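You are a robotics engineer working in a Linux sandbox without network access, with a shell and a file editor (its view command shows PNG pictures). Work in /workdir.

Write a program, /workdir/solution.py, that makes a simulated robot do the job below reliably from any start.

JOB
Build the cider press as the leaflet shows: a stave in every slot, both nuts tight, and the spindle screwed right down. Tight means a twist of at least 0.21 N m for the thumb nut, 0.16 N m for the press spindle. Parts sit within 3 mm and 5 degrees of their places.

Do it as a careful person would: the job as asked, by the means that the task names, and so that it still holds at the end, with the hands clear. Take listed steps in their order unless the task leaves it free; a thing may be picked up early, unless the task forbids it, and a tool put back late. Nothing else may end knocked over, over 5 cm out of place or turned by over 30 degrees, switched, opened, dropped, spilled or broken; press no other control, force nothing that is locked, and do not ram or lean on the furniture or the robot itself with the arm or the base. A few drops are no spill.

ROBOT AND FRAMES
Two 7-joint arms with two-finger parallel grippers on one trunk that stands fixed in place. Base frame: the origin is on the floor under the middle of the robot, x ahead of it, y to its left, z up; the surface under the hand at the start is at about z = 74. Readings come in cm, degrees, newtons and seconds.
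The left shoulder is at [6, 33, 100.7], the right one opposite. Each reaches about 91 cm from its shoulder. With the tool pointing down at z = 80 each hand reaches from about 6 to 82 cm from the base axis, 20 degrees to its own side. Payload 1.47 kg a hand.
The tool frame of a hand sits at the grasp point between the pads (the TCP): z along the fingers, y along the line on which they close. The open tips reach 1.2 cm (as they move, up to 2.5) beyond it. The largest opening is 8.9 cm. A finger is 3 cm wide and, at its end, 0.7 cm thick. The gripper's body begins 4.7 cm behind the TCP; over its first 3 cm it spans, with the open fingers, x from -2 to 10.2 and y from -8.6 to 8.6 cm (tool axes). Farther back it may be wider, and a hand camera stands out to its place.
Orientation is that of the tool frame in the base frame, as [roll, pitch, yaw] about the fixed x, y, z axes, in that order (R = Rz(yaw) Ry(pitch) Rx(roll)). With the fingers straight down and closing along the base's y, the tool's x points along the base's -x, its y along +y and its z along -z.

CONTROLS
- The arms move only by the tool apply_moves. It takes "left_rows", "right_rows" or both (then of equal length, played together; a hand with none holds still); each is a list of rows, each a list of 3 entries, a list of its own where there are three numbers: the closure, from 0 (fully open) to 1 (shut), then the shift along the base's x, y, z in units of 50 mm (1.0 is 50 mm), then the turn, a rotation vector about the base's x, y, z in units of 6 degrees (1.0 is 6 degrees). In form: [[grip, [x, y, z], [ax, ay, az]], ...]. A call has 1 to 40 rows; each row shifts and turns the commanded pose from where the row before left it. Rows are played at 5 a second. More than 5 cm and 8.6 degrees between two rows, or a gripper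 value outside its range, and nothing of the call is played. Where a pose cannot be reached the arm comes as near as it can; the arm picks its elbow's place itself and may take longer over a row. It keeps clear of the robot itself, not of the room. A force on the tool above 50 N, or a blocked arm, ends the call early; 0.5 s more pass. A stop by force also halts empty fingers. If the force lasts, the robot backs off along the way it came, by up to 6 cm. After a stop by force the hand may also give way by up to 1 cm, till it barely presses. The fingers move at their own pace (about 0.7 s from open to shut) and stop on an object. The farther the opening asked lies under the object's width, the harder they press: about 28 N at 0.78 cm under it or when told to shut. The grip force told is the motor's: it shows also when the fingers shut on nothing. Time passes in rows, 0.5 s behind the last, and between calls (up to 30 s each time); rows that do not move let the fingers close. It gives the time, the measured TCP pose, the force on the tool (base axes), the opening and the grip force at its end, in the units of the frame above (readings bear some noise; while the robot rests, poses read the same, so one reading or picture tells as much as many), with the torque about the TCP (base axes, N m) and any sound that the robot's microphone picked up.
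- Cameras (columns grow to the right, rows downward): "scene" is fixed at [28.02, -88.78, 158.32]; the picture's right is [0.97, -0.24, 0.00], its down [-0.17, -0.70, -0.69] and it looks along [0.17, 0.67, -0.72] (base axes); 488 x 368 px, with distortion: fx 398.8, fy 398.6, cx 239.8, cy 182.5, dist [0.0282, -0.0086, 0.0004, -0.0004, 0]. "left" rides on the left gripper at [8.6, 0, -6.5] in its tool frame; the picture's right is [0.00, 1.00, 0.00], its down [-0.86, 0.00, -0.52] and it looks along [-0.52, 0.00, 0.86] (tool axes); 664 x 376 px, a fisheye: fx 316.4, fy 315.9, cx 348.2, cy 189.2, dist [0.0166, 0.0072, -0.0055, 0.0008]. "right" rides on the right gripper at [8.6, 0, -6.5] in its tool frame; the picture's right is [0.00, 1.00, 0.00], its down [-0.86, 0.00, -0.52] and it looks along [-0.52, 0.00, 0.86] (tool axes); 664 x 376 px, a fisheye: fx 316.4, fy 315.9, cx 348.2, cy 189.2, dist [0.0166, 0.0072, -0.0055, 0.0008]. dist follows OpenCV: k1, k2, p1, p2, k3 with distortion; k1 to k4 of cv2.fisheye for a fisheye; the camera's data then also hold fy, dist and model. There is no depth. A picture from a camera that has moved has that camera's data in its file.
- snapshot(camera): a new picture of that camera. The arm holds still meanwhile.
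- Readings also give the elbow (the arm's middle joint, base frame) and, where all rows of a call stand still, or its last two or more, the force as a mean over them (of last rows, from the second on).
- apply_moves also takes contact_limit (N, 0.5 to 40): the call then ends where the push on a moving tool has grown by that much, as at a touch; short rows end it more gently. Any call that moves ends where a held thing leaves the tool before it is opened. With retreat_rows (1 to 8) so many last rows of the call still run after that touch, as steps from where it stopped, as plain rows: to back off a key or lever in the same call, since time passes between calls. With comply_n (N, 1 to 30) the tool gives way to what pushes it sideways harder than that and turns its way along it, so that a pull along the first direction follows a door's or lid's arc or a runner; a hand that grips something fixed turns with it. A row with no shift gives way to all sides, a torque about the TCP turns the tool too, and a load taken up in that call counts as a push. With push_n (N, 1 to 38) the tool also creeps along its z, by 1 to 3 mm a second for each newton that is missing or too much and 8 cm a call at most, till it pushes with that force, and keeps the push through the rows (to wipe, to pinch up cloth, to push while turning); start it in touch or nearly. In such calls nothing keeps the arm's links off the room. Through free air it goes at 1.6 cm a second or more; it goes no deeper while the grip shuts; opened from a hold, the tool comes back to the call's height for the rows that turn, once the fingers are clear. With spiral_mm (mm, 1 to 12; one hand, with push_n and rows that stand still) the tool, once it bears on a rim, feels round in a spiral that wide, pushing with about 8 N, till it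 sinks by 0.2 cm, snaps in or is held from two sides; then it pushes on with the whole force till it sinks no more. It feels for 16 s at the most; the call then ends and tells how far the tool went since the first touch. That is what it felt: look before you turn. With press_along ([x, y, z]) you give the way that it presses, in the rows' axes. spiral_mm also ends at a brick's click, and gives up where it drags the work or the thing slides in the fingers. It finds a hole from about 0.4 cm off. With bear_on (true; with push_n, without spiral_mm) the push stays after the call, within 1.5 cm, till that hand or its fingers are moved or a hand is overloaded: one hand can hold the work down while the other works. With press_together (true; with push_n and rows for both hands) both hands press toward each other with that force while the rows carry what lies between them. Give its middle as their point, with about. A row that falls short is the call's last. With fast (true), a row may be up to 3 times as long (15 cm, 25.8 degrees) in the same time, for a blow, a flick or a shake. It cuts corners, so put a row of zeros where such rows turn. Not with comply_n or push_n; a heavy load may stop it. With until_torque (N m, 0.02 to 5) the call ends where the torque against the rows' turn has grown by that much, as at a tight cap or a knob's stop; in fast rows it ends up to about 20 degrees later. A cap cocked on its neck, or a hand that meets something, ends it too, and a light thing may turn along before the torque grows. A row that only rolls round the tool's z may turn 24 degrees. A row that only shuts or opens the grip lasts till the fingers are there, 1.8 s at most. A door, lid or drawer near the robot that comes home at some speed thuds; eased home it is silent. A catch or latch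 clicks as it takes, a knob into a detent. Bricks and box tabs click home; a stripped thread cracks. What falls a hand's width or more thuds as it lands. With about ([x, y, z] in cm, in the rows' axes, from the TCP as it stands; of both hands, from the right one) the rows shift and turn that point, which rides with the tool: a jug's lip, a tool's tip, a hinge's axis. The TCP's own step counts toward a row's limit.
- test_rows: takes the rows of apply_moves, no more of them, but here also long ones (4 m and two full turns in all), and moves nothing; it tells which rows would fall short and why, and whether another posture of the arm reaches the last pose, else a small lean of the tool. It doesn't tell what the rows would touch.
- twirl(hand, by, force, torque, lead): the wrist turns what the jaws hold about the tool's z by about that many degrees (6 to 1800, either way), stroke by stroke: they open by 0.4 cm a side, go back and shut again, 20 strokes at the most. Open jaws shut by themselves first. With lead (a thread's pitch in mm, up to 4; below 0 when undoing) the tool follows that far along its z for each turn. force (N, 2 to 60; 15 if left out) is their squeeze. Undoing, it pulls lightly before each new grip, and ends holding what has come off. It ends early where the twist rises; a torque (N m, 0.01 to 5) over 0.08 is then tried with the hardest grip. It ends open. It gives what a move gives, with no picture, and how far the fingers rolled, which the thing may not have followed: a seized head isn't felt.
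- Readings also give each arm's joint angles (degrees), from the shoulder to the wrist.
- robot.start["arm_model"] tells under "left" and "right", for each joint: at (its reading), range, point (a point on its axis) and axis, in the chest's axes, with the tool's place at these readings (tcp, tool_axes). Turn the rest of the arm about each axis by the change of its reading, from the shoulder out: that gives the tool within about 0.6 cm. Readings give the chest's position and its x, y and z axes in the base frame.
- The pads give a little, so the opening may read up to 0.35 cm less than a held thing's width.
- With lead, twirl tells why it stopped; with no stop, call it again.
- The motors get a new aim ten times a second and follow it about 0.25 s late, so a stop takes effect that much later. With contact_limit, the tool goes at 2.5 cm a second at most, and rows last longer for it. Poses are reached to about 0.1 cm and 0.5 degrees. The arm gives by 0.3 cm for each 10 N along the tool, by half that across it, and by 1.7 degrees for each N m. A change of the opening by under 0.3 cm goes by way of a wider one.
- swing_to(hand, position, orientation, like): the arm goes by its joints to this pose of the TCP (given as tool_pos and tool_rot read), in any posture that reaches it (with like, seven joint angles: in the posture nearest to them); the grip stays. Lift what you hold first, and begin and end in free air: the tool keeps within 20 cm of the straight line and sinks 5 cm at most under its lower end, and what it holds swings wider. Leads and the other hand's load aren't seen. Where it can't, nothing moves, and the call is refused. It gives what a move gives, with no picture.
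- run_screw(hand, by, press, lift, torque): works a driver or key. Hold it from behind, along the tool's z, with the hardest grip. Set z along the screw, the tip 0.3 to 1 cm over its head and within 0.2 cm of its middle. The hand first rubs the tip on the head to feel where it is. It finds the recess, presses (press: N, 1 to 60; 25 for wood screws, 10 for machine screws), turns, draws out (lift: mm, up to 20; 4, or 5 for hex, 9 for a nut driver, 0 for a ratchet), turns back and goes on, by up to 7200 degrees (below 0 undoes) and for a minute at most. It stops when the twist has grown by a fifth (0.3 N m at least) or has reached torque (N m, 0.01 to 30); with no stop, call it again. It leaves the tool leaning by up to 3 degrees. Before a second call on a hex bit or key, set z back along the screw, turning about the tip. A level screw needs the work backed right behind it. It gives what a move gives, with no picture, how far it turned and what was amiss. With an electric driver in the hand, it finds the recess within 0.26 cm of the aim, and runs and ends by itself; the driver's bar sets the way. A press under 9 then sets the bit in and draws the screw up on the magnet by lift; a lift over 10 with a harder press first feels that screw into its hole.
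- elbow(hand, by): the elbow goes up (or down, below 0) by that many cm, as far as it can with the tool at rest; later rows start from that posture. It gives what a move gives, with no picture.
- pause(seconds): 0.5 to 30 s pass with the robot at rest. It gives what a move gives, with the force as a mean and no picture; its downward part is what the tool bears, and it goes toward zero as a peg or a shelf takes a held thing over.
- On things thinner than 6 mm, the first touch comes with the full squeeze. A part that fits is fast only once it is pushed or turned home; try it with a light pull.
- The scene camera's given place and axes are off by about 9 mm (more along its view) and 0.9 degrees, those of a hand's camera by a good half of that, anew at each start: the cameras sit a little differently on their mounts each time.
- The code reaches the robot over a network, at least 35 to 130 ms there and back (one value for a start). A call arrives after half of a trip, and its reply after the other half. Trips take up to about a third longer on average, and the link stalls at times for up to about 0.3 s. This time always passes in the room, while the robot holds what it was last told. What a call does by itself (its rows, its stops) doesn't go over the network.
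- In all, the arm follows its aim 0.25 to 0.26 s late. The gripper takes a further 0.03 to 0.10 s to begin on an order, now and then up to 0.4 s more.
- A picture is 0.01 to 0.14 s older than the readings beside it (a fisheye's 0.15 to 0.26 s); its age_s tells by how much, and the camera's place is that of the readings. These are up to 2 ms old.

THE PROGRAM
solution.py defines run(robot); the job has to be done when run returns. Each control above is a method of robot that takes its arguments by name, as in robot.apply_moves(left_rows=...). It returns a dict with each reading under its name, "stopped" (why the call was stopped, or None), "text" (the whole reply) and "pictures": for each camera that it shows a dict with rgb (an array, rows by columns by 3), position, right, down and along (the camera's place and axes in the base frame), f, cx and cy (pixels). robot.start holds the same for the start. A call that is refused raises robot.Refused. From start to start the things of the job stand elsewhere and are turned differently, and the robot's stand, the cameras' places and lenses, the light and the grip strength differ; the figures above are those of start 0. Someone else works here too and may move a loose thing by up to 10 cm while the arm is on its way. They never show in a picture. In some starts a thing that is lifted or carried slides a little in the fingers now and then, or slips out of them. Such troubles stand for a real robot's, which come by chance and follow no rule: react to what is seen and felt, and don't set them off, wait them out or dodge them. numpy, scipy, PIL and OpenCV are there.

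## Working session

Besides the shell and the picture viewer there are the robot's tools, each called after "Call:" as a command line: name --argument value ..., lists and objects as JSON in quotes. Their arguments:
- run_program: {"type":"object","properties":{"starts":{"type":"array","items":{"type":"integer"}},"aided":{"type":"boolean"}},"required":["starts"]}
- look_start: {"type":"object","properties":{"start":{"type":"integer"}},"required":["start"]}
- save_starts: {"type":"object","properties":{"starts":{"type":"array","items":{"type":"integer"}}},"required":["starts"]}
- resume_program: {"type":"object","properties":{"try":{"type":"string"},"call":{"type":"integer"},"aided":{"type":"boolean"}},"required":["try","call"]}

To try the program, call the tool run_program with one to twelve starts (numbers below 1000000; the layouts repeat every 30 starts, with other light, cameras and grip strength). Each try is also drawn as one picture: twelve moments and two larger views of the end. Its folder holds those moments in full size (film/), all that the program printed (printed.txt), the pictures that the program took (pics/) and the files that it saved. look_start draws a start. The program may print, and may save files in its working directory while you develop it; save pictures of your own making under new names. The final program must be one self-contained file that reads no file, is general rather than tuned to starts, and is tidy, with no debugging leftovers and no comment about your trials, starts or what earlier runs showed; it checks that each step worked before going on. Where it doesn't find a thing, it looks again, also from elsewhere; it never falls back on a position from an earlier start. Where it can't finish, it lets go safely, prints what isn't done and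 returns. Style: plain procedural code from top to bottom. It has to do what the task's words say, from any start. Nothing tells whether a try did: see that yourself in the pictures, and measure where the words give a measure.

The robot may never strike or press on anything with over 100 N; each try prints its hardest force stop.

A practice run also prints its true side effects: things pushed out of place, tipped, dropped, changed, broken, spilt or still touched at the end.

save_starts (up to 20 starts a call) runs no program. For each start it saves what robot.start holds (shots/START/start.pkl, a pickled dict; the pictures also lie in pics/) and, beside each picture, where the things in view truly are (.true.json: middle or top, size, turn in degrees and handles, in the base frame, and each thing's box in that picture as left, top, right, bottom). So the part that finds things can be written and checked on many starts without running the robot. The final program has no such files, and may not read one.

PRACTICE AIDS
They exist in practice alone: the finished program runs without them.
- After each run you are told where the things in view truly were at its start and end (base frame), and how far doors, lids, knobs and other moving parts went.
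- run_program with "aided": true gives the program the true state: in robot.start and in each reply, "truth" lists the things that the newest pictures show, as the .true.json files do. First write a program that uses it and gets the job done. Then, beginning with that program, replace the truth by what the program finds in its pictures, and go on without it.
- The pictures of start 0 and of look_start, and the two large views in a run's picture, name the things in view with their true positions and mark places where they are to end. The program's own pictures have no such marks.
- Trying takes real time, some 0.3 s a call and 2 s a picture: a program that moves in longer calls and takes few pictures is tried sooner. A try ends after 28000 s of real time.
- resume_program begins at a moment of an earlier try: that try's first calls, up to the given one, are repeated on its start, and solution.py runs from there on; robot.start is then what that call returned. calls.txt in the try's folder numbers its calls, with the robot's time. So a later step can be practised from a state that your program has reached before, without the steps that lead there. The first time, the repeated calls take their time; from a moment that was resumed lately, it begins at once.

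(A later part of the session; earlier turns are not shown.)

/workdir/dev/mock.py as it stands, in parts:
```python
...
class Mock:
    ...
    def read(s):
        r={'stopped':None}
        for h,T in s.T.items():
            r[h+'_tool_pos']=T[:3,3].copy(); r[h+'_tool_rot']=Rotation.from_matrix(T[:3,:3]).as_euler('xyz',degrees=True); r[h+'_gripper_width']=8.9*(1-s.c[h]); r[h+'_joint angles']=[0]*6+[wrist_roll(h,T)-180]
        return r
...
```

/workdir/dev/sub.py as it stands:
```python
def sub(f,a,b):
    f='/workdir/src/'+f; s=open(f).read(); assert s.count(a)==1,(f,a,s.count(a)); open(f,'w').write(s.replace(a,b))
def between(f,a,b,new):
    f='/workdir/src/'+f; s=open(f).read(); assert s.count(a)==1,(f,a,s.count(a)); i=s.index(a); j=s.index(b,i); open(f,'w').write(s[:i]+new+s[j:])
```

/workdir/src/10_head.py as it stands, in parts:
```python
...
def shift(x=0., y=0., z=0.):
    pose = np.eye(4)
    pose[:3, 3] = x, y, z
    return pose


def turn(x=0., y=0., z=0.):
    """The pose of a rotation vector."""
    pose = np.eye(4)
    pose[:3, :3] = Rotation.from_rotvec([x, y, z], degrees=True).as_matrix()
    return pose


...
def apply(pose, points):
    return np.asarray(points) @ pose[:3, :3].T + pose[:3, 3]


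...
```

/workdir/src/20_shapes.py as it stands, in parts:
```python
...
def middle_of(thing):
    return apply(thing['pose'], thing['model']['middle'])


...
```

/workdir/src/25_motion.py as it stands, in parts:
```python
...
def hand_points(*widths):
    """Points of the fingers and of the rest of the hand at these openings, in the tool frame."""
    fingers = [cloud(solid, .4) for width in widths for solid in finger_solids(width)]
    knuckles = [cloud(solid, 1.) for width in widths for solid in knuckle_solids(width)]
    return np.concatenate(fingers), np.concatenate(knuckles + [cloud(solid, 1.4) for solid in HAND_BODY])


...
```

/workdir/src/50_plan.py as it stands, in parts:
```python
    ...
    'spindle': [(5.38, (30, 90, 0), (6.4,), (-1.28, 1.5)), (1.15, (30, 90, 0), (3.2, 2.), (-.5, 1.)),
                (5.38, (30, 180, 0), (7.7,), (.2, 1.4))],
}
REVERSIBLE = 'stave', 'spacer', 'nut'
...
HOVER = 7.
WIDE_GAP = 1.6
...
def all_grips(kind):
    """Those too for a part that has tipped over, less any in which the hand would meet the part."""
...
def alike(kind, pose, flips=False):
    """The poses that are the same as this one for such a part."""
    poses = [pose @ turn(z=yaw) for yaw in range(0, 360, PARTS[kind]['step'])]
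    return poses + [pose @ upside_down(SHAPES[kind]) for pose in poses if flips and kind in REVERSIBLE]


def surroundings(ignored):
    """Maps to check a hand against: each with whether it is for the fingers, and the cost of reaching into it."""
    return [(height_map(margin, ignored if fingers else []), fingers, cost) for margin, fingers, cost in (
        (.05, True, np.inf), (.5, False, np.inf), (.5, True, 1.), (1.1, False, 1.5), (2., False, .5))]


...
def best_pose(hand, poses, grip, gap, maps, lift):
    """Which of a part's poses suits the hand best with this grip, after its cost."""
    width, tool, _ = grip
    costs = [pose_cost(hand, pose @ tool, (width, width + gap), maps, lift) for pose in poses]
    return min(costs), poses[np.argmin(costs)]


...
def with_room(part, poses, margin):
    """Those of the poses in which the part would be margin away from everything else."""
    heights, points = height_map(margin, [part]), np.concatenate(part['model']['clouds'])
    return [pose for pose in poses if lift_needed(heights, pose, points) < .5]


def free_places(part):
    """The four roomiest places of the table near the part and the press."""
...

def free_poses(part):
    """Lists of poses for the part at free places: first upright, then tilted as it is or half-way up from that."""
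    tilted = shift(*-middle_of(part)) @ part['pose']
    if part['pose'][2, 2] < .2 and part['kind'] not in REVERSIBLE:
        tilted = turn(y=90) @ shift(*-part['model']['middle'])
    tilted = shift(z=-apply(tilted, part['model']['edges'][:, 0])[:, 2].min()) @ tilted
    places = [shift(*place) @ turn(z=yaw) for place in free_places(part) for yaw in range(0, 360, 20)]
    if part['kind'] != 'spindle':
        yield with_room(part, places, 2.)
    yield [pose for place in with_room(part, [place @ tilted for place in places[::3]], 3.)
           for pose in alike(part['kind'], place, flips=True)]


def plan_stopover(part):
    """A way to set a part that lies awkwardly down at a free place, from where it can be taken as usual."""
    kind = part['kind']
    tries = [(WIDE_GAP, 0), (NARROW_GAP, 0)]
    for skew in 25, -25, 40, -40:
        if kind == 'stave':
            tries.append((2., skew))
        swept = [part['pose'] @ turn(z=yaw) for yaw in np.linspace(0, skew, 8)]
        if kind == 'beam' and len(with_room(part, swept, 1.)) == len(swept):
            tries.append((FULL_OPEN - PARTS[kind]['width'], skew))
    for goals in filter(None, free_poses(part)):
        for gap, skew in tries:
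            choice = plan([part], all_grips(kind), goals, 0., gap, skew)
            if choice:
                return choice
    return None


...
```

```bash
cd /workdir && echo "import resource; print('peak MB',resource.getrusage(resource.RUSAGE_SELF).ru_maxrss/1024)" >> dev/t3.py; python3 dev/t3.py 0
```

```text
beam 51
   [70.21  6.02 75.49] 180 l w3.6 [28, 62]->tilt89 | l w2.6 [45, 45]->tilt89 | l w3.6 [62, 28]->tilt0 | IN 4s
   [71.13 39.39 75.8 ] 90 l w2.6 [36, 54]->tilt89 | l w3.6 [54, 36]->tilt0 | IN 1s
   [ 48.07 -35.58  75.49] 180 r w3.6 [45, 45]->tilt89 | l w3.6 [54, 36]->tilt0 | IN 1s
   [61.71 44.58 75.8 ] 90 l w2.6 [45, 45]->tilt89 | l w3.6 [54, 36]->tilt0 | IN 1s
thrust block 88
   [56.1  24.41 75.33] 180 l w3.8 [28, 62]->tilt89 | l w3.2 [0, 0]->tilt89 | l w3.2 [0, 0]->tilt89 | l w3.2 [0, 0]->tilt89 | l w3.2 [0, 0]->tilt89 26s
   [ 73.88 -38.75  76.18] 142 r w3.8 [24, 28]->tilt89 | r w3.2 [0, 0]->tilt89 | l w3.2 [0, 0]->tilt89 | l w3.2 [0, 0]->tilt89 | l w3.2 [0, 0]->tilt89 21s
   [74.34 41.36 75.83] 90 l w3.8 [54, 36]->tilt0 | IN 0s
   [74.04 35.64 75.33] 180 l w3.8 [36, 54]->tilt89 | l w3.2 [0, 0]->tilt89 | l w3.8 [54, 36]->tilt0 | IN 5s
   [55.5  39.14 76.18] 142 l w3.8 [24, 28]->tilt89 | l w3.2 [0, 0]->tilt89 | l w3.8 [54, 36]->tilt0 | IN 7s
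   [65.62 12.22 75.83] 90 l w3.8 [28, 62]->tilt0 | l w3.8 [0, 0]->tilt0 | IN 3s
spindle 81
   [ 65.17 -38.64  74.61] 180 NONE 4s
   [57.95 38.97 76.75] 71 l w1.1 [17, 54]->tilt0 | IN 0s
   [ 69.45 -34.33  74.61] 180 NONE 4s
   [ 49.06 -19.46  76.75] 71 r w5.4 [17, 54]->tilt0 | IN 0s
nut 77
   [ 47.91 -29.41  75.45] 90 r w2.9 [33, 57]->tilt0 | IN 0s
   [68.63 13.25 75.45] 90 l w2.9 [33, 57]->tilt0 | IN 0s
spacer 77
   [ 71.85 -36.34  76.37] 90 r w4.8 [54, 36]->tilt0 | IN 0s
   [54.54 30.53 76.37] 90 l w4.8 [36, 57]->tilt0 | IN 0s
peak MB 222.15234375
```

```bash
cd /workdir && python3 - <<'E'
exec(open('dev/sub.py').read())
f='50_plan.py'
sub(f,"(5.38, (30, 180, 0), (7.7,), (.2, 1.4))","(4.86, (0, 180, 0), (7.7,), (.2, 1.4))")
between(f,"def free_poses(part):","def plan_stopover(",'''def handy(part, poses):
    """Those of the poses from which a hand could well take the part and turn it upright."""
    kind, maps = part['kind'], surroundings([part])
    grips = [grip for grip in all_grips(kind) if apply(grip[1], hand_points(grip[0])[1])[:, 2].min() > .6]
    return [pose for pose in poses if any(
        best_pose(hand, alike(kind, pose, flips=True), grip, WIDE_GAP, maps, HOVER)[0] < 5
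        for hand in HANDS for grip in grips if grip[1][2, 2] < -.5)]


def free_poses(part):
    """Lists of poses for the part at free places: first upright, then tilted as it is or half-way up from that."""
    kind, tilted = part['kind'], shift(*-middle_of(part)) @ part['pose']
    if part['pose'][2, 2] < .2 and kind not in REVERSIBLE:
        tilted = turn(y=90) @ shift(*-part['model']['middle'])
    tilted = shift(z=-apply(tilted, part['model']['edges'][:, 0])[:, 2].min()) @ tilted
    places = [shift(*place) @ turn(z=yaw) for place in free_places(part) for yaw in range(0, 360, 20)]
    if kind != 'spindle':
        yield with_room(part, places, 2.)
    places = with_room(part, [place @ tilted for place in places[::2]], 3.)
    yield [pose for place in handy(part, places) or places for pose in alike(kind, place, flips=True)]


''')
E
python3 dev/t3.py 0;  python3 dev/t3.py 1
```

```text
beam 51
   [70.21  6.02 75.49] 180 l w3.6 [28, 62]->tilt89 | l w3.6 [33, 57]->tilt0 | IN 1s
   [71.13 39.39 75.8 ] 90 l w2.6 [36, 54]->tilt89 | l w3.6 [54, 36]->tilt0 | IN 1s
   [ 48.07 -35.58  75.49] 180 r w3.6 [45, 45]->tilt89 | l w3.6 [54, 36]->tilt0 | IN 1s
   [61.71 44.58 75.8 ] 90 l w2.6 [45, 45]->tilt89 | l w3.6 [54, 36]->tilt0 | IN 1s
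thrust block 88
   [56.1  24.41 75.33] 180 NONE 12s
   [ 73.88 -38.75  76.18] 142 r w3.8 [32, 20]->tilt89 | l w3.8 [54, 36]->tilt0 | IN 6s
   [74.34 41.36 75.83] 90 l w3.8 [54, 36]->tilt0 | IN 0s
   [74.04 35.64 75.33] 180 l w3.8 [57, 33]->tilt89 | r w3.8 [54, 36]->tilt0 | IN 5s
   [55.5  39.14 76.18] 142 l w3.8 [24, 28]->tilt89 | r w3.8 [33, 57]->tilt0 | IN 4s
   [65.62 12.22 75.83] 90 l w3.8 [28, 62]->tilt0 | l w3.8 [0, 0]->tilt0 | IN 3s
spindle 83
   [ 65.17 -38.64  74.61] 180 r w4.9 [57, 33]->tilt89 | r w4.9 [54, 36]->tilt0 | IN 1s
   [57.95 38.97 76.75] 71 l w1.1 [17, 54]->tilt0 | IN 0s
   [ 69.45 -34.33  74.61] 180 r w4.9 [57, 33]->tilt89 | r w4.9 [54, 36]->tilt0 | IN 1s
   [ 49.06 -19.46  76.75] 71 r w5.4 [17, 54]->tilt0 | IN 0s
nut 77
   [ 47.91 -29.41  75.45] 90 r w2.9 [33, 57]->tilt0 | IN 0s
   [68.63 13.25 75.45] 90 l w2.9 [33, 57]->tilt0 | IN 0s
spacer 77
   [ 71.85 -36.34  76.37] 90 r w4.8 [54, 36]->tilt0 | IN 0s
   [54.54 30.53 76.37] 90 l w4.8 [36, 57]->tilt0 | IN 0s
peak MB 221.80859375
beam 51
   [62.16 -7.66 75.49] 180 NONE 2s
   [ 47.45 -28.72  75.8 ] 90 l w2.6 [45, 45]->tilt89 | l w3.6 [54, 36]->tilt0 | IN 1s
   [74.59 24.46 75.49] 180 l w3.6 [28, 62]->tilt89 | l w3.6 [54, 36]->tilt0 | IN 1s
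   [ 66.63 -37.75  75.8 ] 90 r w2.6 [45, 45]->tilt89 | l w3.6 [45, 45]->tilt0 | IN 1s
thrust block 88
   [67.71 11.44 75.33] 180 l w3.8 [54, 36]->tilt89 | l w3.8 [54, 36]->tilt0 | IN 4s
   [65.63 11.15 76.18] 142 l w3.8 [32, 20]->tilt89 | r w3.8 [54, 36]->tilt0 | IN 4s
   [73.7   5.9  75.83] 90 l w3.2 [20, 5]->tilt89 | l w3.8 [54, 36]->tilt0 | IN 5s
   [46.54 17.35 75.33] 180 r w3.8 [57, 36]->tilt89 | r w3.8 [33, 57]->tilt0 | IN 7s
   [45.55 40.92 76.18] 142 l w3.8 [32, 20]->tilt89 | r w3.8 [54, 36]->tilt0 | IN 5s
   [ 57.86 -27.76  75.83] 90 r w3.2 [15, 0]->tilt89 | r w3.8 [33, 57]->tilt0 | IN 5s
spindle 83
   [ 49.67 -28.6   74.61] 180 NONE 4s
   [ 46.12 -23.7   76.75] 71 l w1.1 [17, 54]->tilt0 | IN 0s
   [67.88 17.08 74.61] 180 NONE 4s
   [ 72.86 -38.08  76.75] 71 r w1.1 [17, 54]->tilt0 | IN 0s
nut 77
   [ 52.61 -32.05  75.45] 90 r w2.9 [28, 62]->tilt0 | r w2.9 [10, 10]->tilt0 | IN 3s
   [ 49.11 -17.53  75.45] 90 r w2.9 [28, 62]->tilt0 | l w2.9 [0, 0]->tilt0 | IN 5s
spacer 77
   [ 61.23 -37.11  76.37] 90 r w4.8 [54, 36]->tilt0 | IN 0s
   [ 51.08 -38.18  76.37] 90 r w4.8 [54, 36]->tilt0 | IN 0s
peak MB 222.02734375
```

Call:
run_program --starts '[124,127,128,130,137,140,142,148,123,125]'

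```text
start 124: the program ran to its end; ended at 1763 s after 822 calls; force stops 5, the hardest at 64 N; side effects: none; picture: runs/025_start124/film.png
truly, at the start (base frame, cm): oak stave middle [41.8, 16.8, 79.8], turned -86.0 degrees; oak stave middle [42.1, 12.9, 79.8], turned -86.0 degrees; oak stave middle [42.3, 8.9, 79.8], turned -86.0 degrees; oak stave middle [47.6, 17.2, 79.8], turned -86.0 degrees; oak stave middle [47.8, 13.2, 79.8], turned -86.0 degrees; oak stave middle [48.1, 9.2, 79.8], turned -86.0 degrees; oak stave middle [55.2, -22.4, 79.8], turned -87.0 degrees; oak stave middle [55.4, -26.4, 79.8], turned -87.0 degrees; oak stave middle [55.6, -30.4, 79.8], turned -87.0 degrees; oak stave middle [61.0, -22.1, 79.8], turned -87.0 degrees; oak stave middle [61.2, -26.1, 79.8], turned -87.0 degrees; oak stave middle [61.4, -30.1, 79.8], turned -87.0 degrees; pressing plate middle [44.0, -37.6, 77.0], turned -14.0 degrees; spacer block middle [58.4, -43.6, 75.5], turned 89.0 degrees; iron thrust block middle [46.6, -55.1, 75.6], turned -175.0 degrees; basket hoop middle [66.2, 15.4, 75.0], turned -69.0 degrees
truly, at the end (base frame, cm): oak stave middle [53.4, -2.0, 81.8], turned -120.0 degrees; oak stave middle [58.5, 1.0, 81.8], turned -180.0 degrees; oak stave middle [61.5, 0.2, 81.8], turned 150.0 degrees; oak stave middle [55.5, 0.2, 81.8], turned -150.0 degrees; oak stave middle [52.5, -5.0, 81.8], turned -90.0 degrees; oak stave middle [61.5, -10.1, 81.8], turned 30.0 degrees; oak stave middle [55.5, -10.2, 81.8], turned -30.0 degrees; oak stave middle [58.5, -11.0, 81.8], turned -180.0 degrees; oak stave middle [53.3, -8.0, 81.8], turned -60.0 degrees; pressing plate middle [58.5, -5.0, 81.8], turned 17.0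 degrees; iron thrust block middle [58.5, -5.0, 84.8], turned -115.0 degrees; basket hoop middle [58.6, -5.1, 86.5], turned -98.0 degrees; cross beam middle [58.5, -5.0, 90.3], turned -90.0 degrees; thumb nut middle [58.5, -15.4, 92.7], turned -65.0 degrees; thumb nut middle [58.5, 5.4, 92.0], turned 110.0 degrees; press spindle middle [79.9, -35.3, 77.9], turned -20.0 degrees
Trying again, as the left hand fell short of its aim.
Trying again, as the beam has slipped out of the fingers.
Trying again, as the left hand fell short of its aim.
Trying again, as the left hand fell short of its aim.
Trying again, as the nut has slipped out of the fingers.
Trying again, as the left hand fell short of its aim.
Trying again, as the left hand was stopped on its way: stopped in row 7 (left hand): the force on the tool passed its limit at 56 N (the readings are from after the stop); the commanded pose is now the measured one.
Trying again, as the left hand fell short of its aim.
Trying again, as the left hand was stopped on its way: stopped in row 7 (left hand): the force on the tool passed its limit at 57 N (the readings are from after the stop); the commanded pose is now the measured one.
Trying again, as the nut has slipped out of the fingers.
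Trying again, as the left hand fell short of its aim.
Trying again, as the left hand was stopped on its way: stopped in row 7 (left hand): the force on the tool passed its limit at 64 N (the readings are from after the stop); the commanded pose is now the measured one.
Trying again, as the left hand fell short of its aim.
Trying again, as the left hand was stopped on its way: stopped in row 7 (left hand): the force on the tool passed its limit at 59 N (the readings are from after the stop); the commanded pose is now the measured one.
Trying again, as the left hand fell short of its aim.
Trying again, as the left hand fell short of its aim.
Trying again, as the left hand was stopped on its way: stopped in row 8 (left hand): the force on the tool passed its limit at 60 N (the readings are from after the stop); the commanded pose is now the measured one.
Stopping, as the nut is not in its place after many tries. Not done: nuts, spindle.

start 127: the program ran to its end; ended at 1558 s after 614 calls; force stops 0; side effects: none; picture: runs/025_start127/film.png
truly, at the start (base frame, cm): oak stave middle [31.5, 31.2, 79.8], turned -65.0 degrees; oak stave middle [33.1, 27.6, 79.8], turned -65.0 degrees; oak stave middle [34.8, 23.9, 79.8], turned -65.0 degrees; oak stave middle [36.7, 33.6, 79.8], turned -65.0 degrees; oak stave middle [38.4, 30.0, 79.8], turned -65.0 degrees; oak stave middle [40.1, 26.4, 79.8], turned -65.0 degrees; oak stave middle [36.5, -7.1, 79.8], turned -90.0 degrees; oak stave middle [36.5, -11.1, 79.8], turned -90.0 degrees; oak stave middle [36.5, -15.1, 79.8], turned -90.0 degrees; oak stave middle [42.3, -7.2, 79.8], turned -90.0 degrees; oak stave middle [42.3, -11.2, 79.8], turned -90.0 degrees; oak stave middle [42.3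, -15.2, 79.8], turned -90.0 degrees; pressing plate middle [51.1, -47.3, 77.0], turned -35.0 degrees; spacer block middle [45.2, -33.9, 75.5], turned -70.0 degrees; iron thrust block middle [28.6, -6.7, 75.6], turned 163.0 degrees; basket hoop middle [55.8, 25.2, 75.0], turned -88.0 degrees
truly, at the end (base frame, cm): oak stave middle [45.5, -0.2, 81.8], turned 150.0 degrees; oak stave middle [51.5, 10.2, 81.8], turned 150.0 degrees; oak stave middle [53.7, 8.0, 81.8], turned 120.0 degrees; oak stave middle [43.3, 8.0, 81.8], turned -120.0 degrees; oak stave middle [43.3, 2.0, 81.8], turned 120.0 degrees; oak stave middle [45.5, 10.2, 81.8], turned -150.0 degrees; oak stave middle [54.5, 5.0, 81.8], turned -90.0 degrees; oak stave middle [51.5, -0.2, 81.8], turned -150.0 degrees; oak stave middle [48.5, 11.0, 81.8], turned -1.0 degrees; oak stave middle [42.5, 5.0, 81.8], turned 90.0 degrees; oak stave middle [48.5, -1.0, 81.8], turned 180.0 degrees; oak stave middle [53.7, 2.0, 81.8], turned -120.0 degrees; pressing plate middle [48.5, 4.9, 81.8], turned 26.0 degrees; spacer block middle [48.5, 4.9, 81.7], turned -24.0 degrees; iron thrust block middle [48.5, 4.9, 84.8], turned 89.0 degrees; basket hoop middle [48.4, 5.0, 86.5], turned -118.0 degrees
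The press is built.

start 128: the program ran to its end; ended at 666 s after 316 calls; force stops 0; side effects: none; picture: runs/025_start128/film.png
truly, at the start (base frame, cm): oak stave middle [50.5, 20.9, 79.8], turned -122.0 degrees; oak stave middle [48.4, 17.5, 79.8], turned -122.0 degrees; oak stave middle [46.3, 14.1, 79.8], turned -122.0 degrees; oak stave middle [55.5, 17.9, 79.8], turned -122.0 degrees; oak stave middle [53.4, 14.5, 79.8], turned -122.0 degrees; oak stave middle [51.2, 11.1, 79.8], turned -122.0 degrees; oak stave middle [44.7, -23.3, 79.8], turned -91.0 degrees; oak stave middle [44.6, -27.3, 79.8], turned -91.0 degrees; oak stave middle [44.6, -31.3, 79.8], turned -91.0 degrees; oak stave middle [50.5, -23.4, 79.8], turned -91.0 degrees; oak stave middle [50.4, -27.4, 79.8], turned -91.0 degrees; oak stave middle [50.4, -31.4, 79.8], turned -91.0 degrees; pressing plate middle [65.0, -31.9, 77.0], turned -117.0 degrees; spacer block middle [51.6, -48.7, 75.5], turned -156.0 degrees; iron thrust block middle [62.1, -59.0, 75.6], turned 40.0 degrees; basket hoop middle [69.3, 9.6, 75.0], turned -92.0 degrees
truly, at the end (base frame, cm): oak stave middle [50.5, 20.9, 79.8], turned -122.0 degrees; oak stave middle [48.4, 17.5, 79.8], turned -122.0 degrees; oak stave middle [63.5, -4.0, 81.8], turned -180.0 degrees; oak stave middle [60.5, -2.0, 81.8], turned 30.0 degrees; oak stave middle [66.5, -4.8, 81.8], turned 150.0 degrees; oak stave middle [68.7, -7.0, 81.8], turned 120.0 degrees; oak stave middle [66.5, -15.2, 81.8], turned -150.0 degrees; oak stave middle [60.5, -15.2, 81.8], turned -30.0 degrees; oak stave middle [44.6, -31.3, 79.8], turned -91.0 degrees; oak stave middle [69.5, -10.0, 81.8], turned 90.0 degrees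; oak stave middle [68.7, -13.0, 81.8], turned -120.0 degrees; oak stave middle [63.5, -16.0, 81.8], turned 180.0 degrees; pressing plate middle [63.5, -10.1, 81.8], turned -102.0 degrees; spacer block middle [63.5, -10.1, 81.7], turned -111.0 degrees; iron thrust block middle [63.6, -10.1, 84.8], turned 86.0 degrees; basket hoop middle [69.3, 9.6, 75.0], turned -92.0 degrees
Trying again, as the left hand fell short of its aim.
Stopping, as there is no free place for the stave. Not done: staves, hoop, beam, nuts, spindle.

start 130: the program ran to its end; ended at 1631 s after 617 calls; force stops 0; side effects: none; picture: runs/025_start130/film.png
truly, at the start (base frame, cm): oak stave middle [56.6, 35.1, 79.8], turned -117.0 degrees; oak stave middle [54.8, 31.5, 79.8], turned -117.0 degrees; oak stave middle [53.0, 27.9, 79.8], turned -117.0 degrees; oak stave middle [61.8, 32.5, 79.8], turned -117.0 degrees; oak stave middle [60.0, 28.9, 79.8], turned -117.0 degrees; oak stave middle [58.2, 25.3, 79.8], turned -117.0 degrees; oak stave middle [52.7, -8.7, 79.8], turned -114.0 degrees; oak stave middle [51.0, -12.3, 79.8], turned -114.0 degrees; oak stave middle [49.4, -16.0, 79.8], turned -114.0 degrees; oak stave middle [58.0, -11.0, 79.8], turned -114.0 degrees; oak stave middle [56.4, -14.7, 79.8], turned -114.0 degrees; oak stave middle [54.8, -18.3, 79.8], turned -114.0 degrees; pressing plate middle [79.2, 9.6, 77.0], turned 106.0 degrees; spacer block middle [80.4, -3.5, 75.5], turned -155.0 degrees; iron thrust block middle [61.8, -31.7, 75.6], turned 149.0 degrees; basket hoop middle [78.3, 26.5, 75.0], turned 93.0 degrees
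truly, at the end (base frame, cm): oak stave middle [63.5, -1.0, 81.8], turned 0.0 degrees; oak stave middle [60.5, 10.1, 81.8], turned 30.0 degrees; oak stave middle [63.5, 11.0, 81.8], turned 180.0 degrees; oak stave middle [69.5, 5.0, 81.8], turned -90.0 degrees; oak stave middle [66.5, 10.2, 81.8], turned 150.0 degrees; oak stave middle [68.7, 8.0, 81.8], turned 120.0 degrees; oak stave middle [68.7, 2.0, 81.8], turned -120.0 degrees; oak stave middle [66.5, -0.2, 81.8], turned -150.0 degrees; oak stave middle [58.3, 2.0, 81.8], turned -60.0 degrees; oak stave middle [57.5, 5.0, 81.8], turned 90.0 degrees; oak stave middle [58.3, 8.0, 81.8], turned 60.0 degrees; oak stave middle [60.5, -0.2, 81.8], turned -30.0 degrees; pressing plate middle [63.5, 5.0, 81.8], turned 92.0 degrees; spacer block middle [63.5, 5.0, 81.7], turned 158.0 degrees; iron thrust block middle [63.4, 5.0, 84.8], turned 179.0 degrees; basket hoop middle [63.5, 5.0, 86.5], turned 124.0 degrees
The press is built.

start 137: the program ran to its end; ended at 1540 s after 593 calls; force stops 0; side effects: none; picture: runs/025_start137/film.png
truly, at the start (base frame, cm): oak stave middle [45.5, 13.0, 79.8], turned -92.0 degrees; oak stave middle [45.3, 9.0, 79.8], turned -92.0 degrees; oak stave middle [45.1, 5.0, 79.8], turned -92.0 degrees; oak stave middle [51.3, 12.7, 79.8], turned -92.0 degrees; oak stave middle [51.1, 8.7, 79.8], turned -92.0 degrees; oak stave middle [50.9, 4.7, 79.8], turned -92.0 degrees; oak stave middle [36.0, -29.4, 79.8], turned -58.0 degrees; oak stave middle [38.1, -32.8, 79.8], turned -58.0 degrees; oak stave middle [40.3, -36.2, 79.8], turned -58.0 degrees; oak stave middle [40.9, -26.3, 79.8], turned -58.0 degrees; oak stave middle [43.1, -29.7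, 79.8], turned -58.0 degrees; oak stave middle [45.2, -33.1, 79.8], turned -58.0 degrees; pressing plate middle [74.0, -38.9, 77.0], turned 20.0 degrees; spacer block middle [80.2, -51.4, 75.5], turned -26.0 degrees; iron thrust block middle [53.2, -61.8, 75.6], turned -79.0 degrees; basket hoop middle [65.0, 4.7, 75.0], turned 24.0 degrees
truly, at the end (base frame, cm): oak stave middle [48.3, -12.0, 81.8], turned -120.0 degrees; oak stave middle [53.5, -9.0, 81.8], turned -180.0 degrees; oak stave middle [58.7, -12.0, 81.8], turned 120.0 degrees; oak stave middle [50.5, -9.8, 81.8], turned -150.0 degrees; oak stave middle [56.5, -9.8, 81.8], turned 150.0 degrees; oak stave middle [47.5, -15.0, 81.8], turned 90.0 degrees; oak stave middle [50.5, -20.2, 81.8], turned 150.0 degrees; oak stave middle [48.3, -18.0, 81.8], turned 120.0 degrees; oak stave middle [53.5, -21.0, 81.8], turned 0.0 degrees; oak stave middle [58.7, -18.0, 81.8], turned 60.0 degrees; oak stave middle [56.5, -20.2, 81.8], turned 30.0 degrees; pressing plate middle [53.5, -15.0, 81.8], turned 35.0 degrees; spacer block middle [53.5, -15.0, 81.7], turned -146.0 degrees; iron thrust block middle [53.4, -15.0, 84.8], turned -34.0 degrees; basket hoop middle [53.4, -14.9, 86.5], turned -4.0 degrees; cross beam middle [53.5, -15.0, 90.3], turned -90.0 degrees
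The press is built.

start 140: the program ran to its end; ended at 506 s after 263 calls; force stops 0; side effects: none; picture: runs/025_start140/film.png
truly, at the start (base frame, cm): oak stave middle [54.3, 22.6, 79.8], turned -93.0 degrees; oak stave middle [54.1, 18.6, 79.8], turned -93.0 degrees; oak stave middle [53.9, 14.6, 79.8], turned -93.0 degrees; oak stave middle [60.1, 22.3, 79.8], turned -93.0 degrees; oak stave middle [59.9, 18.3, 79.8], turned -93.0 degrees; oak stave middle [59.7, 14.3, 79.8], turned -93.0 degrees; oak stave middle [53.0, -28.7, 79.8], turned -85.0 degrees; oak stave middle [53.4, -32.7, 79.8], turned -85.0 degrees; oak stave middle [53.7, -36.6, 79.8], turned -85.0 degrees; oak stave middle [58.8, -28.1, 79.8], turned -85.0 degrees; oak stave middle [59.1, -32.1, 79.8], turned -85.0 degrees; oak stave middle [59.5, -36.1, 79.8], turned -85.0 degrees; pressing plate middle [79.1, -14.1, 77.0], turned -92.0 degrees; spacer block middle [44.8, -27.4, 75.5], turned -53.0 degrees; iron thrust block middle [88.2, -46.0, 75.6], turned -74.0 degrees; basket hoop middle [76.7, 13.8, 75.0], turned -86.0 degrees
truly, at the end (base frame, cm): oak stave middle [54.3, 22.6, 79.8], turned -93.0 degrees; oak stave middle [54.1, 18.6, 79.8], turned -93.0 degrees; oak stave middle [68.7, -8.0, 81.8], turned -120.0 degrees; oak stave middle [60.1, 22.3, 79.8], turned -93.0 degrees; oak stave middle [50.7, -14.5, 78.8], turned -55.0 degrees; oak stave middle [59.8, 14.3, 79.8], turned -93.0 degrees; oak stave middle [53.0, -28.7, 79.8], turned -85.0 degrees; oak stave middle [53.4, -32.7, 79.8], turned -85.0 degrees; oak stave middle [53.7, -36.6, 79.8], turned -85.0 degrees; oak stave middle [69.5, -5.0, 81.8], turned 90.0 degrees;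 oak stave middle [59.1, -32.1, 79.8], turned -85.0 degrees; oak stave middle [59.5, -36.1, 79.8], turned -85.0 degrees; pressing plate middle [63.5, -5.1, 81.8], turned -77.0 degrees; spacer block middle [63.5, -5.1, 81.7], turned -46.0 degrees; iron thrust block middle [63.5, -5.2, 84.8], turned -76.0 degrees; basket hoop middle [76.7, 13.8, 75.0], turned -86.0 degrees
Trying again, as the left hand fell short of its aim.
Trying again, as the left hand fell short of its aim.
Trying again, as the left hand fell short of its aim.
Trying again, as the left hand fell short of its aim.
Trying again, as the left hand fell short of its aim.
Trying again, as the left hand fell short of its aim.
Trying again, as the left hand fell short of its aim.
Trying again, as the left hand fell short of its aim.
Trying again, as the left hand fell short of its aim.
Trying again, as the left hand fell short of its aim.
Trying again, as the left hand fell short of its aim.
Trying again, as the left hand fell short of its aim.
Trying again, as the left hand fell short of its aim.
Trying again, as the left hand fell short of its aim.
Trying again, as the left hand fell short of its aim.
Trying again, as the left hand fell short of its aim.
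Trying again, as the left hand fell short of its aim.
Trying again, as the left hand fell short of its aim.
Trying again, as the left hand fell short of its aim.
Trying again, as the left hand fell short of its aim.
Trying again, as the left hand fell short of its aim.
Trying again, as the left hand fell short of its aim.
Trying again, as the left hand fell short of its aim.
Trying again, as the left hand fell short of its aim.
Stopping, as the stave is not in its place after many tries. Not done: staves, hoop, beam, nuts, spindle.

start 142: the program ran to its end; ended at 569 s after 287 calls; force stops 0; side effects: none; picture: runs/025_start142/film.png
truly, at the start (base frame, cm): oak stave middle [52.5, 14.3, 79.8], turned -85.0 degrees; oak stave middle [52.8, 10.4, 79.8], turned -85.0 degrees; oak stave middle [53.2, 6.4, 79.8], turned -85.0 degrees; oak stave middle [58.2, 14.9, 79.8], turned -85.0 degrees; oak stave middle [58.6, 10.9, 79.8], turned -85.0 degrees; oak stave middle [58.9, 6.9, 79.8], turned -85.0 degrees; oak stave middle [47.9, -21.7, 79.8], turned -103.0 degrees; oak stave middle [47.0, -25.6, 79.8], turned -103.0 degrees; oak stave middle [46.1, -29.5, 79.8], turned -103.0 degrees; oak stave middle [53.5, -23.0, 79.8], turned -103.0 degrees; oak stave middle [52.6, -26.9, 79.8], turned -103.0 degrees; oak stave middle [51.8, -30.8, 79.8], turned -103.0 degrees; pressing plate middle [76.7, -29.2, 77.0], turned 91.0 degrees; spacer block middle [52.6, -41.4, 75.5], turned 21.0 degrees; iron thrust block middle [65.5, -19.3, 75.6], turned -144.0 degrees; basket hoop middle [52.9, 37.4, 75.0], turned 163.0 degrees
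truly, at the end (base frame, cm): oak stave middle [72.7, 3.7, 74.5], turned -156.0 degrees; oak stave middle [72.2, 15.9, 78.8], turned -20.0 degrees; oak stave middle [68.7, -8.0, 81.8], turned -120.0 degrees; oak stave middle [66.1, 26.0, 78.8], turned 0.0 degrees; oak stave middle [78.0, 23.9, 78.8], turned 0.0 degrees; oak stave middle [58.9, 6.9, 79.8], turned -85.0 degrees; oak stave middle [47.9, -21.7, 79.8], turned -103.0 degrees; oak stave middle [47.0, -25.6, 79.8], turned -103.0 degrees; oak stave middle [46.1, -29.5, 79.8], turned -103.0 degrees; oak stave middle [69.5, -5.0, 81.8], turned 90.0 degrees; oak stave middle [52.6, -26.9, 79.8], turned -103.0 degrees; oak stave middle [51.8, -30.8, 79.8], turned -103.0 degrees; pressing plate middle [63.6, -4.9, 81.8], turned 120.0 degrees; spacer block middle [63.7, -4.9, 81.7], turned 6.0 degrees; iron thrust block middle [63.6, -4.9, 84.8], turned -143.0 degrees; basket hoop middle [52.9, 37.4, 75.0], turned 163.0 degrees
Trying again, as the left hand fell short of its aim.
Trying again, as the left hand fell short of its aim.
Trying again, as the left hand fell short of its aim.
Trying again, as the left hand fell short of its aim.
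Trying again, as the left hand fell short of its aim.
Stopping, as there is no free place for the stave. Not done: staves, hoop, beam, nuts, spindle.

start 148: the program ran to its end; ended at 1568 s after 622 calls; force stops 0; side effects: none; picture: runs/025_start148/film.png
truly, at the start (base frame, cm): oak stave middle [45.8, 21.7, 79.8], turned -101.0 degrees; oak stave middle [45.0, 17.8, 79.8], turned -101.0 degrees; oak stave middle [44.3, 13.9, 79.8], turned -101.0 degrees; oak stave middle [51.5, 20.6, 79.8], turned -101.0 degrees; oak stave middle [50.7, 16.7, 79.8], turned -101.0 degrees; oak stave middle [49.9, 12.8, 79.8], turned -101.0 degrees; oak stave middle [39.7, -8.0, 79.8], turned -88.0 degrees; oak stave middle [39.9, -12.0, 79.8], turned -88.0 degrees; oak stave middle [40.1, -16.0, 79.8], turned -88.0 degrees; oak stave middle [45.5, -7.7, 79.8], turned -88.0 degrees; oak stave middle [45.7, -11.7, 79.8], turned -88.0 degrees; oak stave middle [45.8, -15.7, 79.8], turned -88.0 degrees; pressing plate middle [71.7, 2.9, 77.0], turned -173.0 degrees; spacer block middle [85.2, -35.9, 75.5], turned 25.0 degrees; iron thrust block middle [46.6, -26.5, 75.6], turned -128.0 degrees; basket hoop middle [68.4, 23.8, 75.0], turned -87.0 degrees
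truly, at the end (base frame, cm): oak stave middle [52.5, 0.0, 81.8], turned -90.0 degrees; oak stave middle [55.5, 5.2, 81.8], turned -150.0 degrees; oak stave middle [61.5, 5.2, 81.8], turned -30.0 degrees; oak stave middle [58.5, 6.0, 81.8], turned 0.0 degrees; oak stave middle [63.7, 3.0, 81.8], turned -60.0 degrees; oak stave middle [58.5, -6.0, 81.8], turned -180.0 degrees; oak stave middle [55.5, -5.2, 81.8], turned -30.0 degrees; oak stave middle [53.3, -3.0, 81.8], turned -60.0 degrees; oak stave middle [53.3, 3.0, 81.8], turned -121.0 degrees; oak stave middle [64.5, 0.0, 81.8], turned -90.0 degrees; oak stave middle [63.7, -3.0, 81.8], turned -120.0 degrees; oak stave middle [61.5, -5.2, 81.8], turned -150.0 degrees; pressing plate middle [58.5, 0.0, 81.8], turned -166.0 degrees; spacer block middle [58.6, 0.0, 81.7], turned 23.0 degrees; iron thrust block middle [58.5, 0.0, 84.8], turned -127.0 degrees; basket hoop middle [58.6, 0.0, 86.5], turned -117.0 degrees
Trying again, as the plate has slipped out of the fingers.
The press is built.

start 123: the program ran to its end; ended at 834 s after 400 calls; force stops 0; side effects: none; picture: runs/025_start123/film.png
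truly, at the start (base frame, cm): oak stave middle [33.7, 12.9, 79.8], turned -65.0 degrees; oak stave middle [35.3, 9.3, 79.8], turned -65.0 degrees; oak stave middle [37.0, 5.7, 79.8], turned -65.0 degrees; oak stave middle [38.9, 15.4, 79.8], turned -65.0 degrees; oak stave middle [40.6, 11.7, 79.8], turned -65.0 degrees; oak stave middle [42.3, 8.1, 79.8], turned -65.0 degrees; oak stave middle [35.2, -28.2, 79.8], turned -121.0 degrees; oak stave middle [33.2, -31.6, 79.8], turned -121.0 degrees; oak stave middle [31.1, -35.1, 79.8], turned -121.0 degrees; oak stave middle [40.2, -31.1, 79.8], turned -121.0 degrees; oak stave middle [38.2, -34.6, 79.8], turned -121.0 degrees; oak stave middle [36.1, -38.0, 79.8], turned -121.0 degrees; pressing plate middle [62.5, -23.1, 77.0], turned 105.0 degrees; spacer block middle [37.8, -58.4, 75.5], turned 91.0 degrees; iron thrust block middle [33.2, -48.4, 75.6], turned -178.0 degrees; basket hoop middle [61.3, 7.5, 75.0], turned 59.0 degrees
truly, at the end (base frame, cm): oak stave middle [48.5, -4.0, 81.8], turned 180.0 degrees; oak stave middle [51.5, -4.8, 81.8], turned 150.0 degrees; oak stave middle [53.7, -13.0, 81.8], turned -120.0 degrees; oak stave middle [38.9, 15.4, 79.8], turned -65.0 degrees; oak stave middle [53.7, -7.0, 81.8], turned 120.0 degrees; oak stave middle [54.5, -10.0, 81.8], turned -90.0 degrees; oak stave middle [48.5, -16.0, 81.8], turned 0.0 degrees; oak stave middle [33.2, -31.6, 79.8], turned -121.0 degrees; oak stave middle [31.1, -35.1, 79.8], turned -121.0 degrees; oak stave middle [40.2, -31.1, 79.8], turned -121.0 degrees; oak stave middle [51.5, -15.2, 81.8], turned -151.0 degrees; oak stave middle [36.1, -38.0, 79.8], turned -121.0 degrees; pressing plate middle [48.6, -10.0,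 81.8], turned 121.0 degrees; spacer block middle [48.6, -10.0, 81.7], turned 167.0 degrees; iron thrust block middle [48.6, -10.1, 84.8], turned -117.0 degrees; basket hoop middle [61.3, 7.5, 75.0], turned 59.0 degrees
Trying again, as the stave has slipped out of the fingers.
Stopping, as the stave is nowhere to be seen. Not done: staves, hoop, beam, nuts, spindle.

start 125: the program ran to its end; ended at 1745 s after 712 calls; force stops 0; side effects: none; picture: runs/025_start125/film.png
truly, at the start (base frame, cm): oak stave middle [41.6, 18.6, 79.8], turned -110.0 degrees; oak stave middle [40.2, 14.8, 79.8], turned -110.0 degrees; oak stave middle [38.9, 11.0, 79.8], turned -110.0 degrees; oak stave middle [47.0, 16.6, 79.8], turned -110.0 degrees; oak stave middle [45.7, 12.9, 79.8], turned -110.0 degrees; oak stave middle [44.3, 9.1, 79.8], turned -110.0 degrees; oak stave middle [40.7, -29.9, 79.8], turned -91.0 degrees; oak stave middle [40.6, -33.9, 79.8], turned -91.0 degrees; oak stave middle [40.6, -37.9, 79.8], turned -91.0 degrees; oak stave middle [46.5, -30.0, 79.8], turned -91.0 degrees; oak stave middle [46.4, -34.0, 79.8], turned -91.0 degrees; oak stave middle [46.4, -38.0, 79.8], turned -91.0 degrees; pressing plate middle [38.4, -18.2, 77.0], turned 12.0 degrees; spacer block middle [43.1, -45.4, 75.5], turned 153.0 degrees; iron thrust block middle [68.6, -56.5, 75.6], turned -149.0 degrees; basket hoop middle [69.0, 7.7, 75.0], turned 103.0 degrees
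truly, at the end (base frame, cm): oak stave middle [48.3, -7.0, 81.8], turned -120.0 degrees; oak stave middle [50.4, -4.8, 81.8], turned -150.0 degrees; oak stave middle [53.5, -4.0, 81.8], turned 180.0 degrees; oak stave middle [56.5, -4.8, 81.8], turned 150.0 degrees; oak stave middle [58.7, -7.0, 81.8], turned 120.0 degrees; oak stave middle [56.5, -15.2, 81.8], turned -150.0 degrees; oak stave middle [53.5, -16.0, 81.8], turned 0.0 degrees; oak stave middle [47.5, -10.0, 81.8], turned 90.0 degrees; oak stave middle [50.5, -15.2, 81.8], turned 150.0 degrees; oak stave middle [48.3, -13.0, 81.8], turned 120.0 degrees; pressing plate middle [53.4, -10.1, 81.8], turned 27.0 degrees; spacer block middle [53.4, -10.0, 81.7], turned -117.0 degrees; iron thrust block middle [53.3, -10.0, 84.8], turned -103.0 degrees; basket hoop middle [53.4, -10.0, 86.6], turned 13.0 degrees; cross beam middle [53.5, -10.1, 90.3], turned -90.0 degrees; thumb nut middle [53.5, -20.4, 92.0], turned -132.0 degrees
Trying again, as the left hand fell short of its aim.
Trying again, as the left hand fell short of its aim.
Trying again, as the left hand fell short of its aim.
Trying again, as the left hand fell short of its aim.
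Trying again, as the spindle is not where it was.
The press is built.
```

```bash
cd /workdir; awk 'NR%8==1' /tmp/mon.txt | head -20; for r in runs/025_start*; do echo == $r; grep -h "^\[.*\] short" $r/log.txt | cut -c1-230 | awk '!s[substr($0,15,60)]++' | head -6; done; grep -h -A14 "^\[.*\] short" runs/025_start128/log.txt | head -30 | cut -c1-400
```

```text
23:42:21 Mem: 3987 331 3499 13 379 3656 1.00 1
23:46:22 Mem: 3987 1259 2608 13 342 2727 2.89 21
23:50:24 Mem: 3987 1707 2123 13 380 2279 7.69 21
23:54:24 Mem: 3987 1999 1784 13 429 1988 1.54 21
23:58:25 Mem: 3987 2071 1760 13 381 1916 1.00 21
00:02:25 Mem: 3987 1892 1932 13 389 2094 0.57 20
00:06:26 Mem: 3987 1542 2254 13 419 2444 1.54 16
00:10:26 Mem: 3987 1559 2203 13 454 2427 0.83 15
00:14:27 Mem: 3987 1626 2238 13 352 2360 0.37 13
00:18:27 Mem: 3987 1624 2354 13 238 2362 0.13 13
00:22:27 Mem: 3987 1667 2334 13 215 2319 0.13 13
00:26:28 Mem: 3987 1628 2348 13 241 2358 0.13 13
00:30:28 Mem: 3987 750 3237 13 230 3236 0.44 5
00:34:28 Mem: 3987 528 3468 13 221 3458 0.07 4
== runs/025_start123
== runs/025_start124
[420 860s] short [  58.5    -5.16   97.16  127.16 -127.4     0.22] [-2.48 -0.01  0.22  0.3  -0.23 -7.4 ] [175.0, -63.2, -93.6, 65.6, -64.4, 97.7, -21.2] time_s: 859.8
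[469 957s] short [  58.51   -5.08   97.2   126.97 -127.4     0.09] [ -6.38  -4.59   0.15   0.39  -0.08 -22.09] [175.5, -65.2, -93.9, 57.0, -67.2, 100.0, -14.5] time_s: 956.7
[575 1288s] short [ 58.19 -15.08  97.16 162.33 -66.92  14.  ] [ -3.92 -10.87   0.93   1.79  -0.48 -10.55] [175.5, -69.2, -90.1, 64.2, -75.2, 90.3, 26.7] time_s: 1288.5
[604 1332s] short [ 64.35  -2.18  97.78 -32.69 161.98   4.3 ] [ -3.59   0.58   4.99  -1.95  10.54 -99.02] [175.6, -73.2, -88.4, 56.9, -82.7, 92.8, -5.4] time_s: 1331.7
[613 1343s] short [  63.93   -4.48   97.14 -156.24  -53.52  -41.86] [ 3.01 -1.49  0.82 -9.58 -9.22 29.32] [175.5, -66.5, -89.6, 67.4, -88.1, 96.1, 68.8] time_s: 1342.8
[625 1372s] short [ 58.5  -14.82  97.33 116.42 116.2  -20.57] [ 7.92  3.32 -0.62  5.07  0.48 20.33] [175.5, -70.7, -93.1, 58.7, -57.1, 84.7, 123.8] time_s: 1372.3
== runs/025_start125
[414 830s] short [  53.5   -10.12   97.13 -127.03  127.42    0.11] [ -5.49  -2.57   0.35   0.2    0.18 -13.38] [175.3, -65.2, -89.5, 68.9, -67.0, 99.0, -10.7] time_s: 829.7
[437 867s] short [  53.51  -10.11   97.19  127.19 -127.27   -0.11] [ -7.32  -5.21   0.18   0.32   0.08 -21.24] [175.6, -65.5, -90.4, 64.3, -67.8, 99.9, -7.0] time_s: 866.9
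[538 1196s] short [ 53.13 -20.04  97.19 162.27 -67.26  14.05] [ -5.   -11.61   0.5    1.53  -0.47 -10.77] [175.5, -65.7, -91.6, 72.4, -71.4, 87.9, 34.4] time_s: 1196.1
[563 1233s] short [ 53.16 -20.07  97.31 162.26 -66.92  14.48] [ -3.94 -21.84  13.46   2.74  -0.37 -16.67] [175.6, -82.4, -91.8, 62.6, -87.3, 83.3, 30.5] time_s: 1233.2
== runs/025_start127
== runs/025_start128
[307 642s] short [ 60.12  -5.06  98.22 -44.01 164.46   4.17] [  0.27   2.01   2.14   0.38   1.78 -17.09] [175.2, -65.5, -90.4, 70.0, -75.2, 98.2, -67.5] time_s: 641.6
== runs/025_start130
== runs/025_start137
== runs/025_start140
[184 383s] short [ 68.43  -1.59  98.27 151.42 -86.82  13.46] [-2.18 -1.24  1.71 -0.27 -0.1   1.51] [175.5, -71.0, -89.8, 51.5, -72.9, 92.0, -12.4] time_s: 382.9
[187 391s] short [ 47.73 -17.58  86.37 151.42 -86.83  13.46] [-1.7  -4.24 -0.36 -0.13  0.3  -0.37] [175.3, -76.3, -90.9, 86.5, -80.2, 80.4, 22.7] time_s: 391.4
[190 396s] short [  47.5   -18.02   86.37 -179.17   -0.52  -15.83] [  2.77  -4.06   0.55 -10.06   0.37  54.34] [175.4, -73.4, -93.6, 87.3, -78.0, 78.0, 27.4] time_s: 396.3
[193 401s] short [ 55.6  -19.7   86.37 165.62 -59.73  14.69] [-7.48 -1.04 -1.31 -2.92  0.4  14.98] [175.5, -76.6, -90.5, 86.8, -81.4, 80.9, 27.7] time_s: 401.0
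[196 406s] short [ 55.6  -19.7   86.37 165.62 -59.73  14.69] [-7.49 -1.07 -1.29 -2.82  0.41 14.98] [175.5, -76.6, -90.6, 86.8, -81.4, 80.9, 27.7] time_s: 405.8
[211 427s] short [ 55.6  -19.7   86.37 165.62 -59.73  14.69] [-7.48 -1.07 -1.29 -2.82  0.41 14.98] [175.5, -76.6, -90.6, 86.8, -81.4, 80.9, 27.7] time_s: 427.4
== runs/025_start142
[183 384s] short [ 68.49  -1.61  98.25 150.86 -87.51  13.12] [-1.72  1.   -0.3  -0.18  0.    2.14] [175.4, -67.4, -92.0, 53.8, -68.5, 91.8, -11.4] time_s: 383.6
[206 422s] short [ 68.53  -1.75  98.21 151.22 -87.47  13.04] [-2.58 -2.1   2.69  1.2  -0.21 -7.  ] [175.5, -71.3, -91.5, 51.8, -73.6, 90.7, -4.5] time_s: 422.4
[229 462s] short [ 68.53  -1.73  98.22 151.18 -86.94  13.49] [-2.04 -0.7   1.5   0.04 -0.1   1.47] [175.7, -69.6, -92.2, 52.2, -70.6, 90.7, -11.9] time_s: 461.8
[254 503s] short [ 68.55  -1.68  98.21 151.04 -87.2   12.93] [-2.5  -0.92  0.21 -0.16 -0.    2.09] [175.4, -68.3, -92.5, 51.4, -68.9, 91.9, -13.6] time_s: 502.6
[277 542s] short [ 68.46  -1.53  98.16 150.79 -87.6   12.91] [-2.41 -1.16 -0.09  0.08 -0.    0.7 ] [175.5, -68.5, -91.6, 50.7, -69.9, 92.6, -12.8] time_s: 542.3
== runs/025_start148
[307 642s] short [ 60.12  -5.06  98.22 -44.01 164.46   4.17] [  0.27   2.01   2.14   0.38   1.78 -17.09] [175.2, -65.5, -90.4, 70.0, -75.2, 98.2, -67.5] time_s: 641.6
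left_tool_pos: [59.21, -3.26, 96.07]
left_tool_rot: [-177.1, 7.9, -132.8]
left_force: [0.0, -0.4, 0.6]
left_torque: [0.0, 0.01, -0.01]
left_gripper_width: 1.01
left_gripper_force: 27.5
left_joint angles: [175.2, -65.5, -90.4, 70.0, -75.2, 98.2, -67.5]
left_elbow: [32.82, 29.76, 112.75]
left hand out of reach, approached as far as the arm can: row 1 (row 1: joint 1 at its end (1 is at the shoulder); short by 1.0 cm and 6.0 degrees)
right_tool_pos: [26.03, -49.91, 112.01]
right_tool_rot: [-179.8, -0.2, 50.0]
right_force: [0.3, -0.3, 0.5]
right_torque: [-0.02, -0.05, 0.0]
right_grip
```

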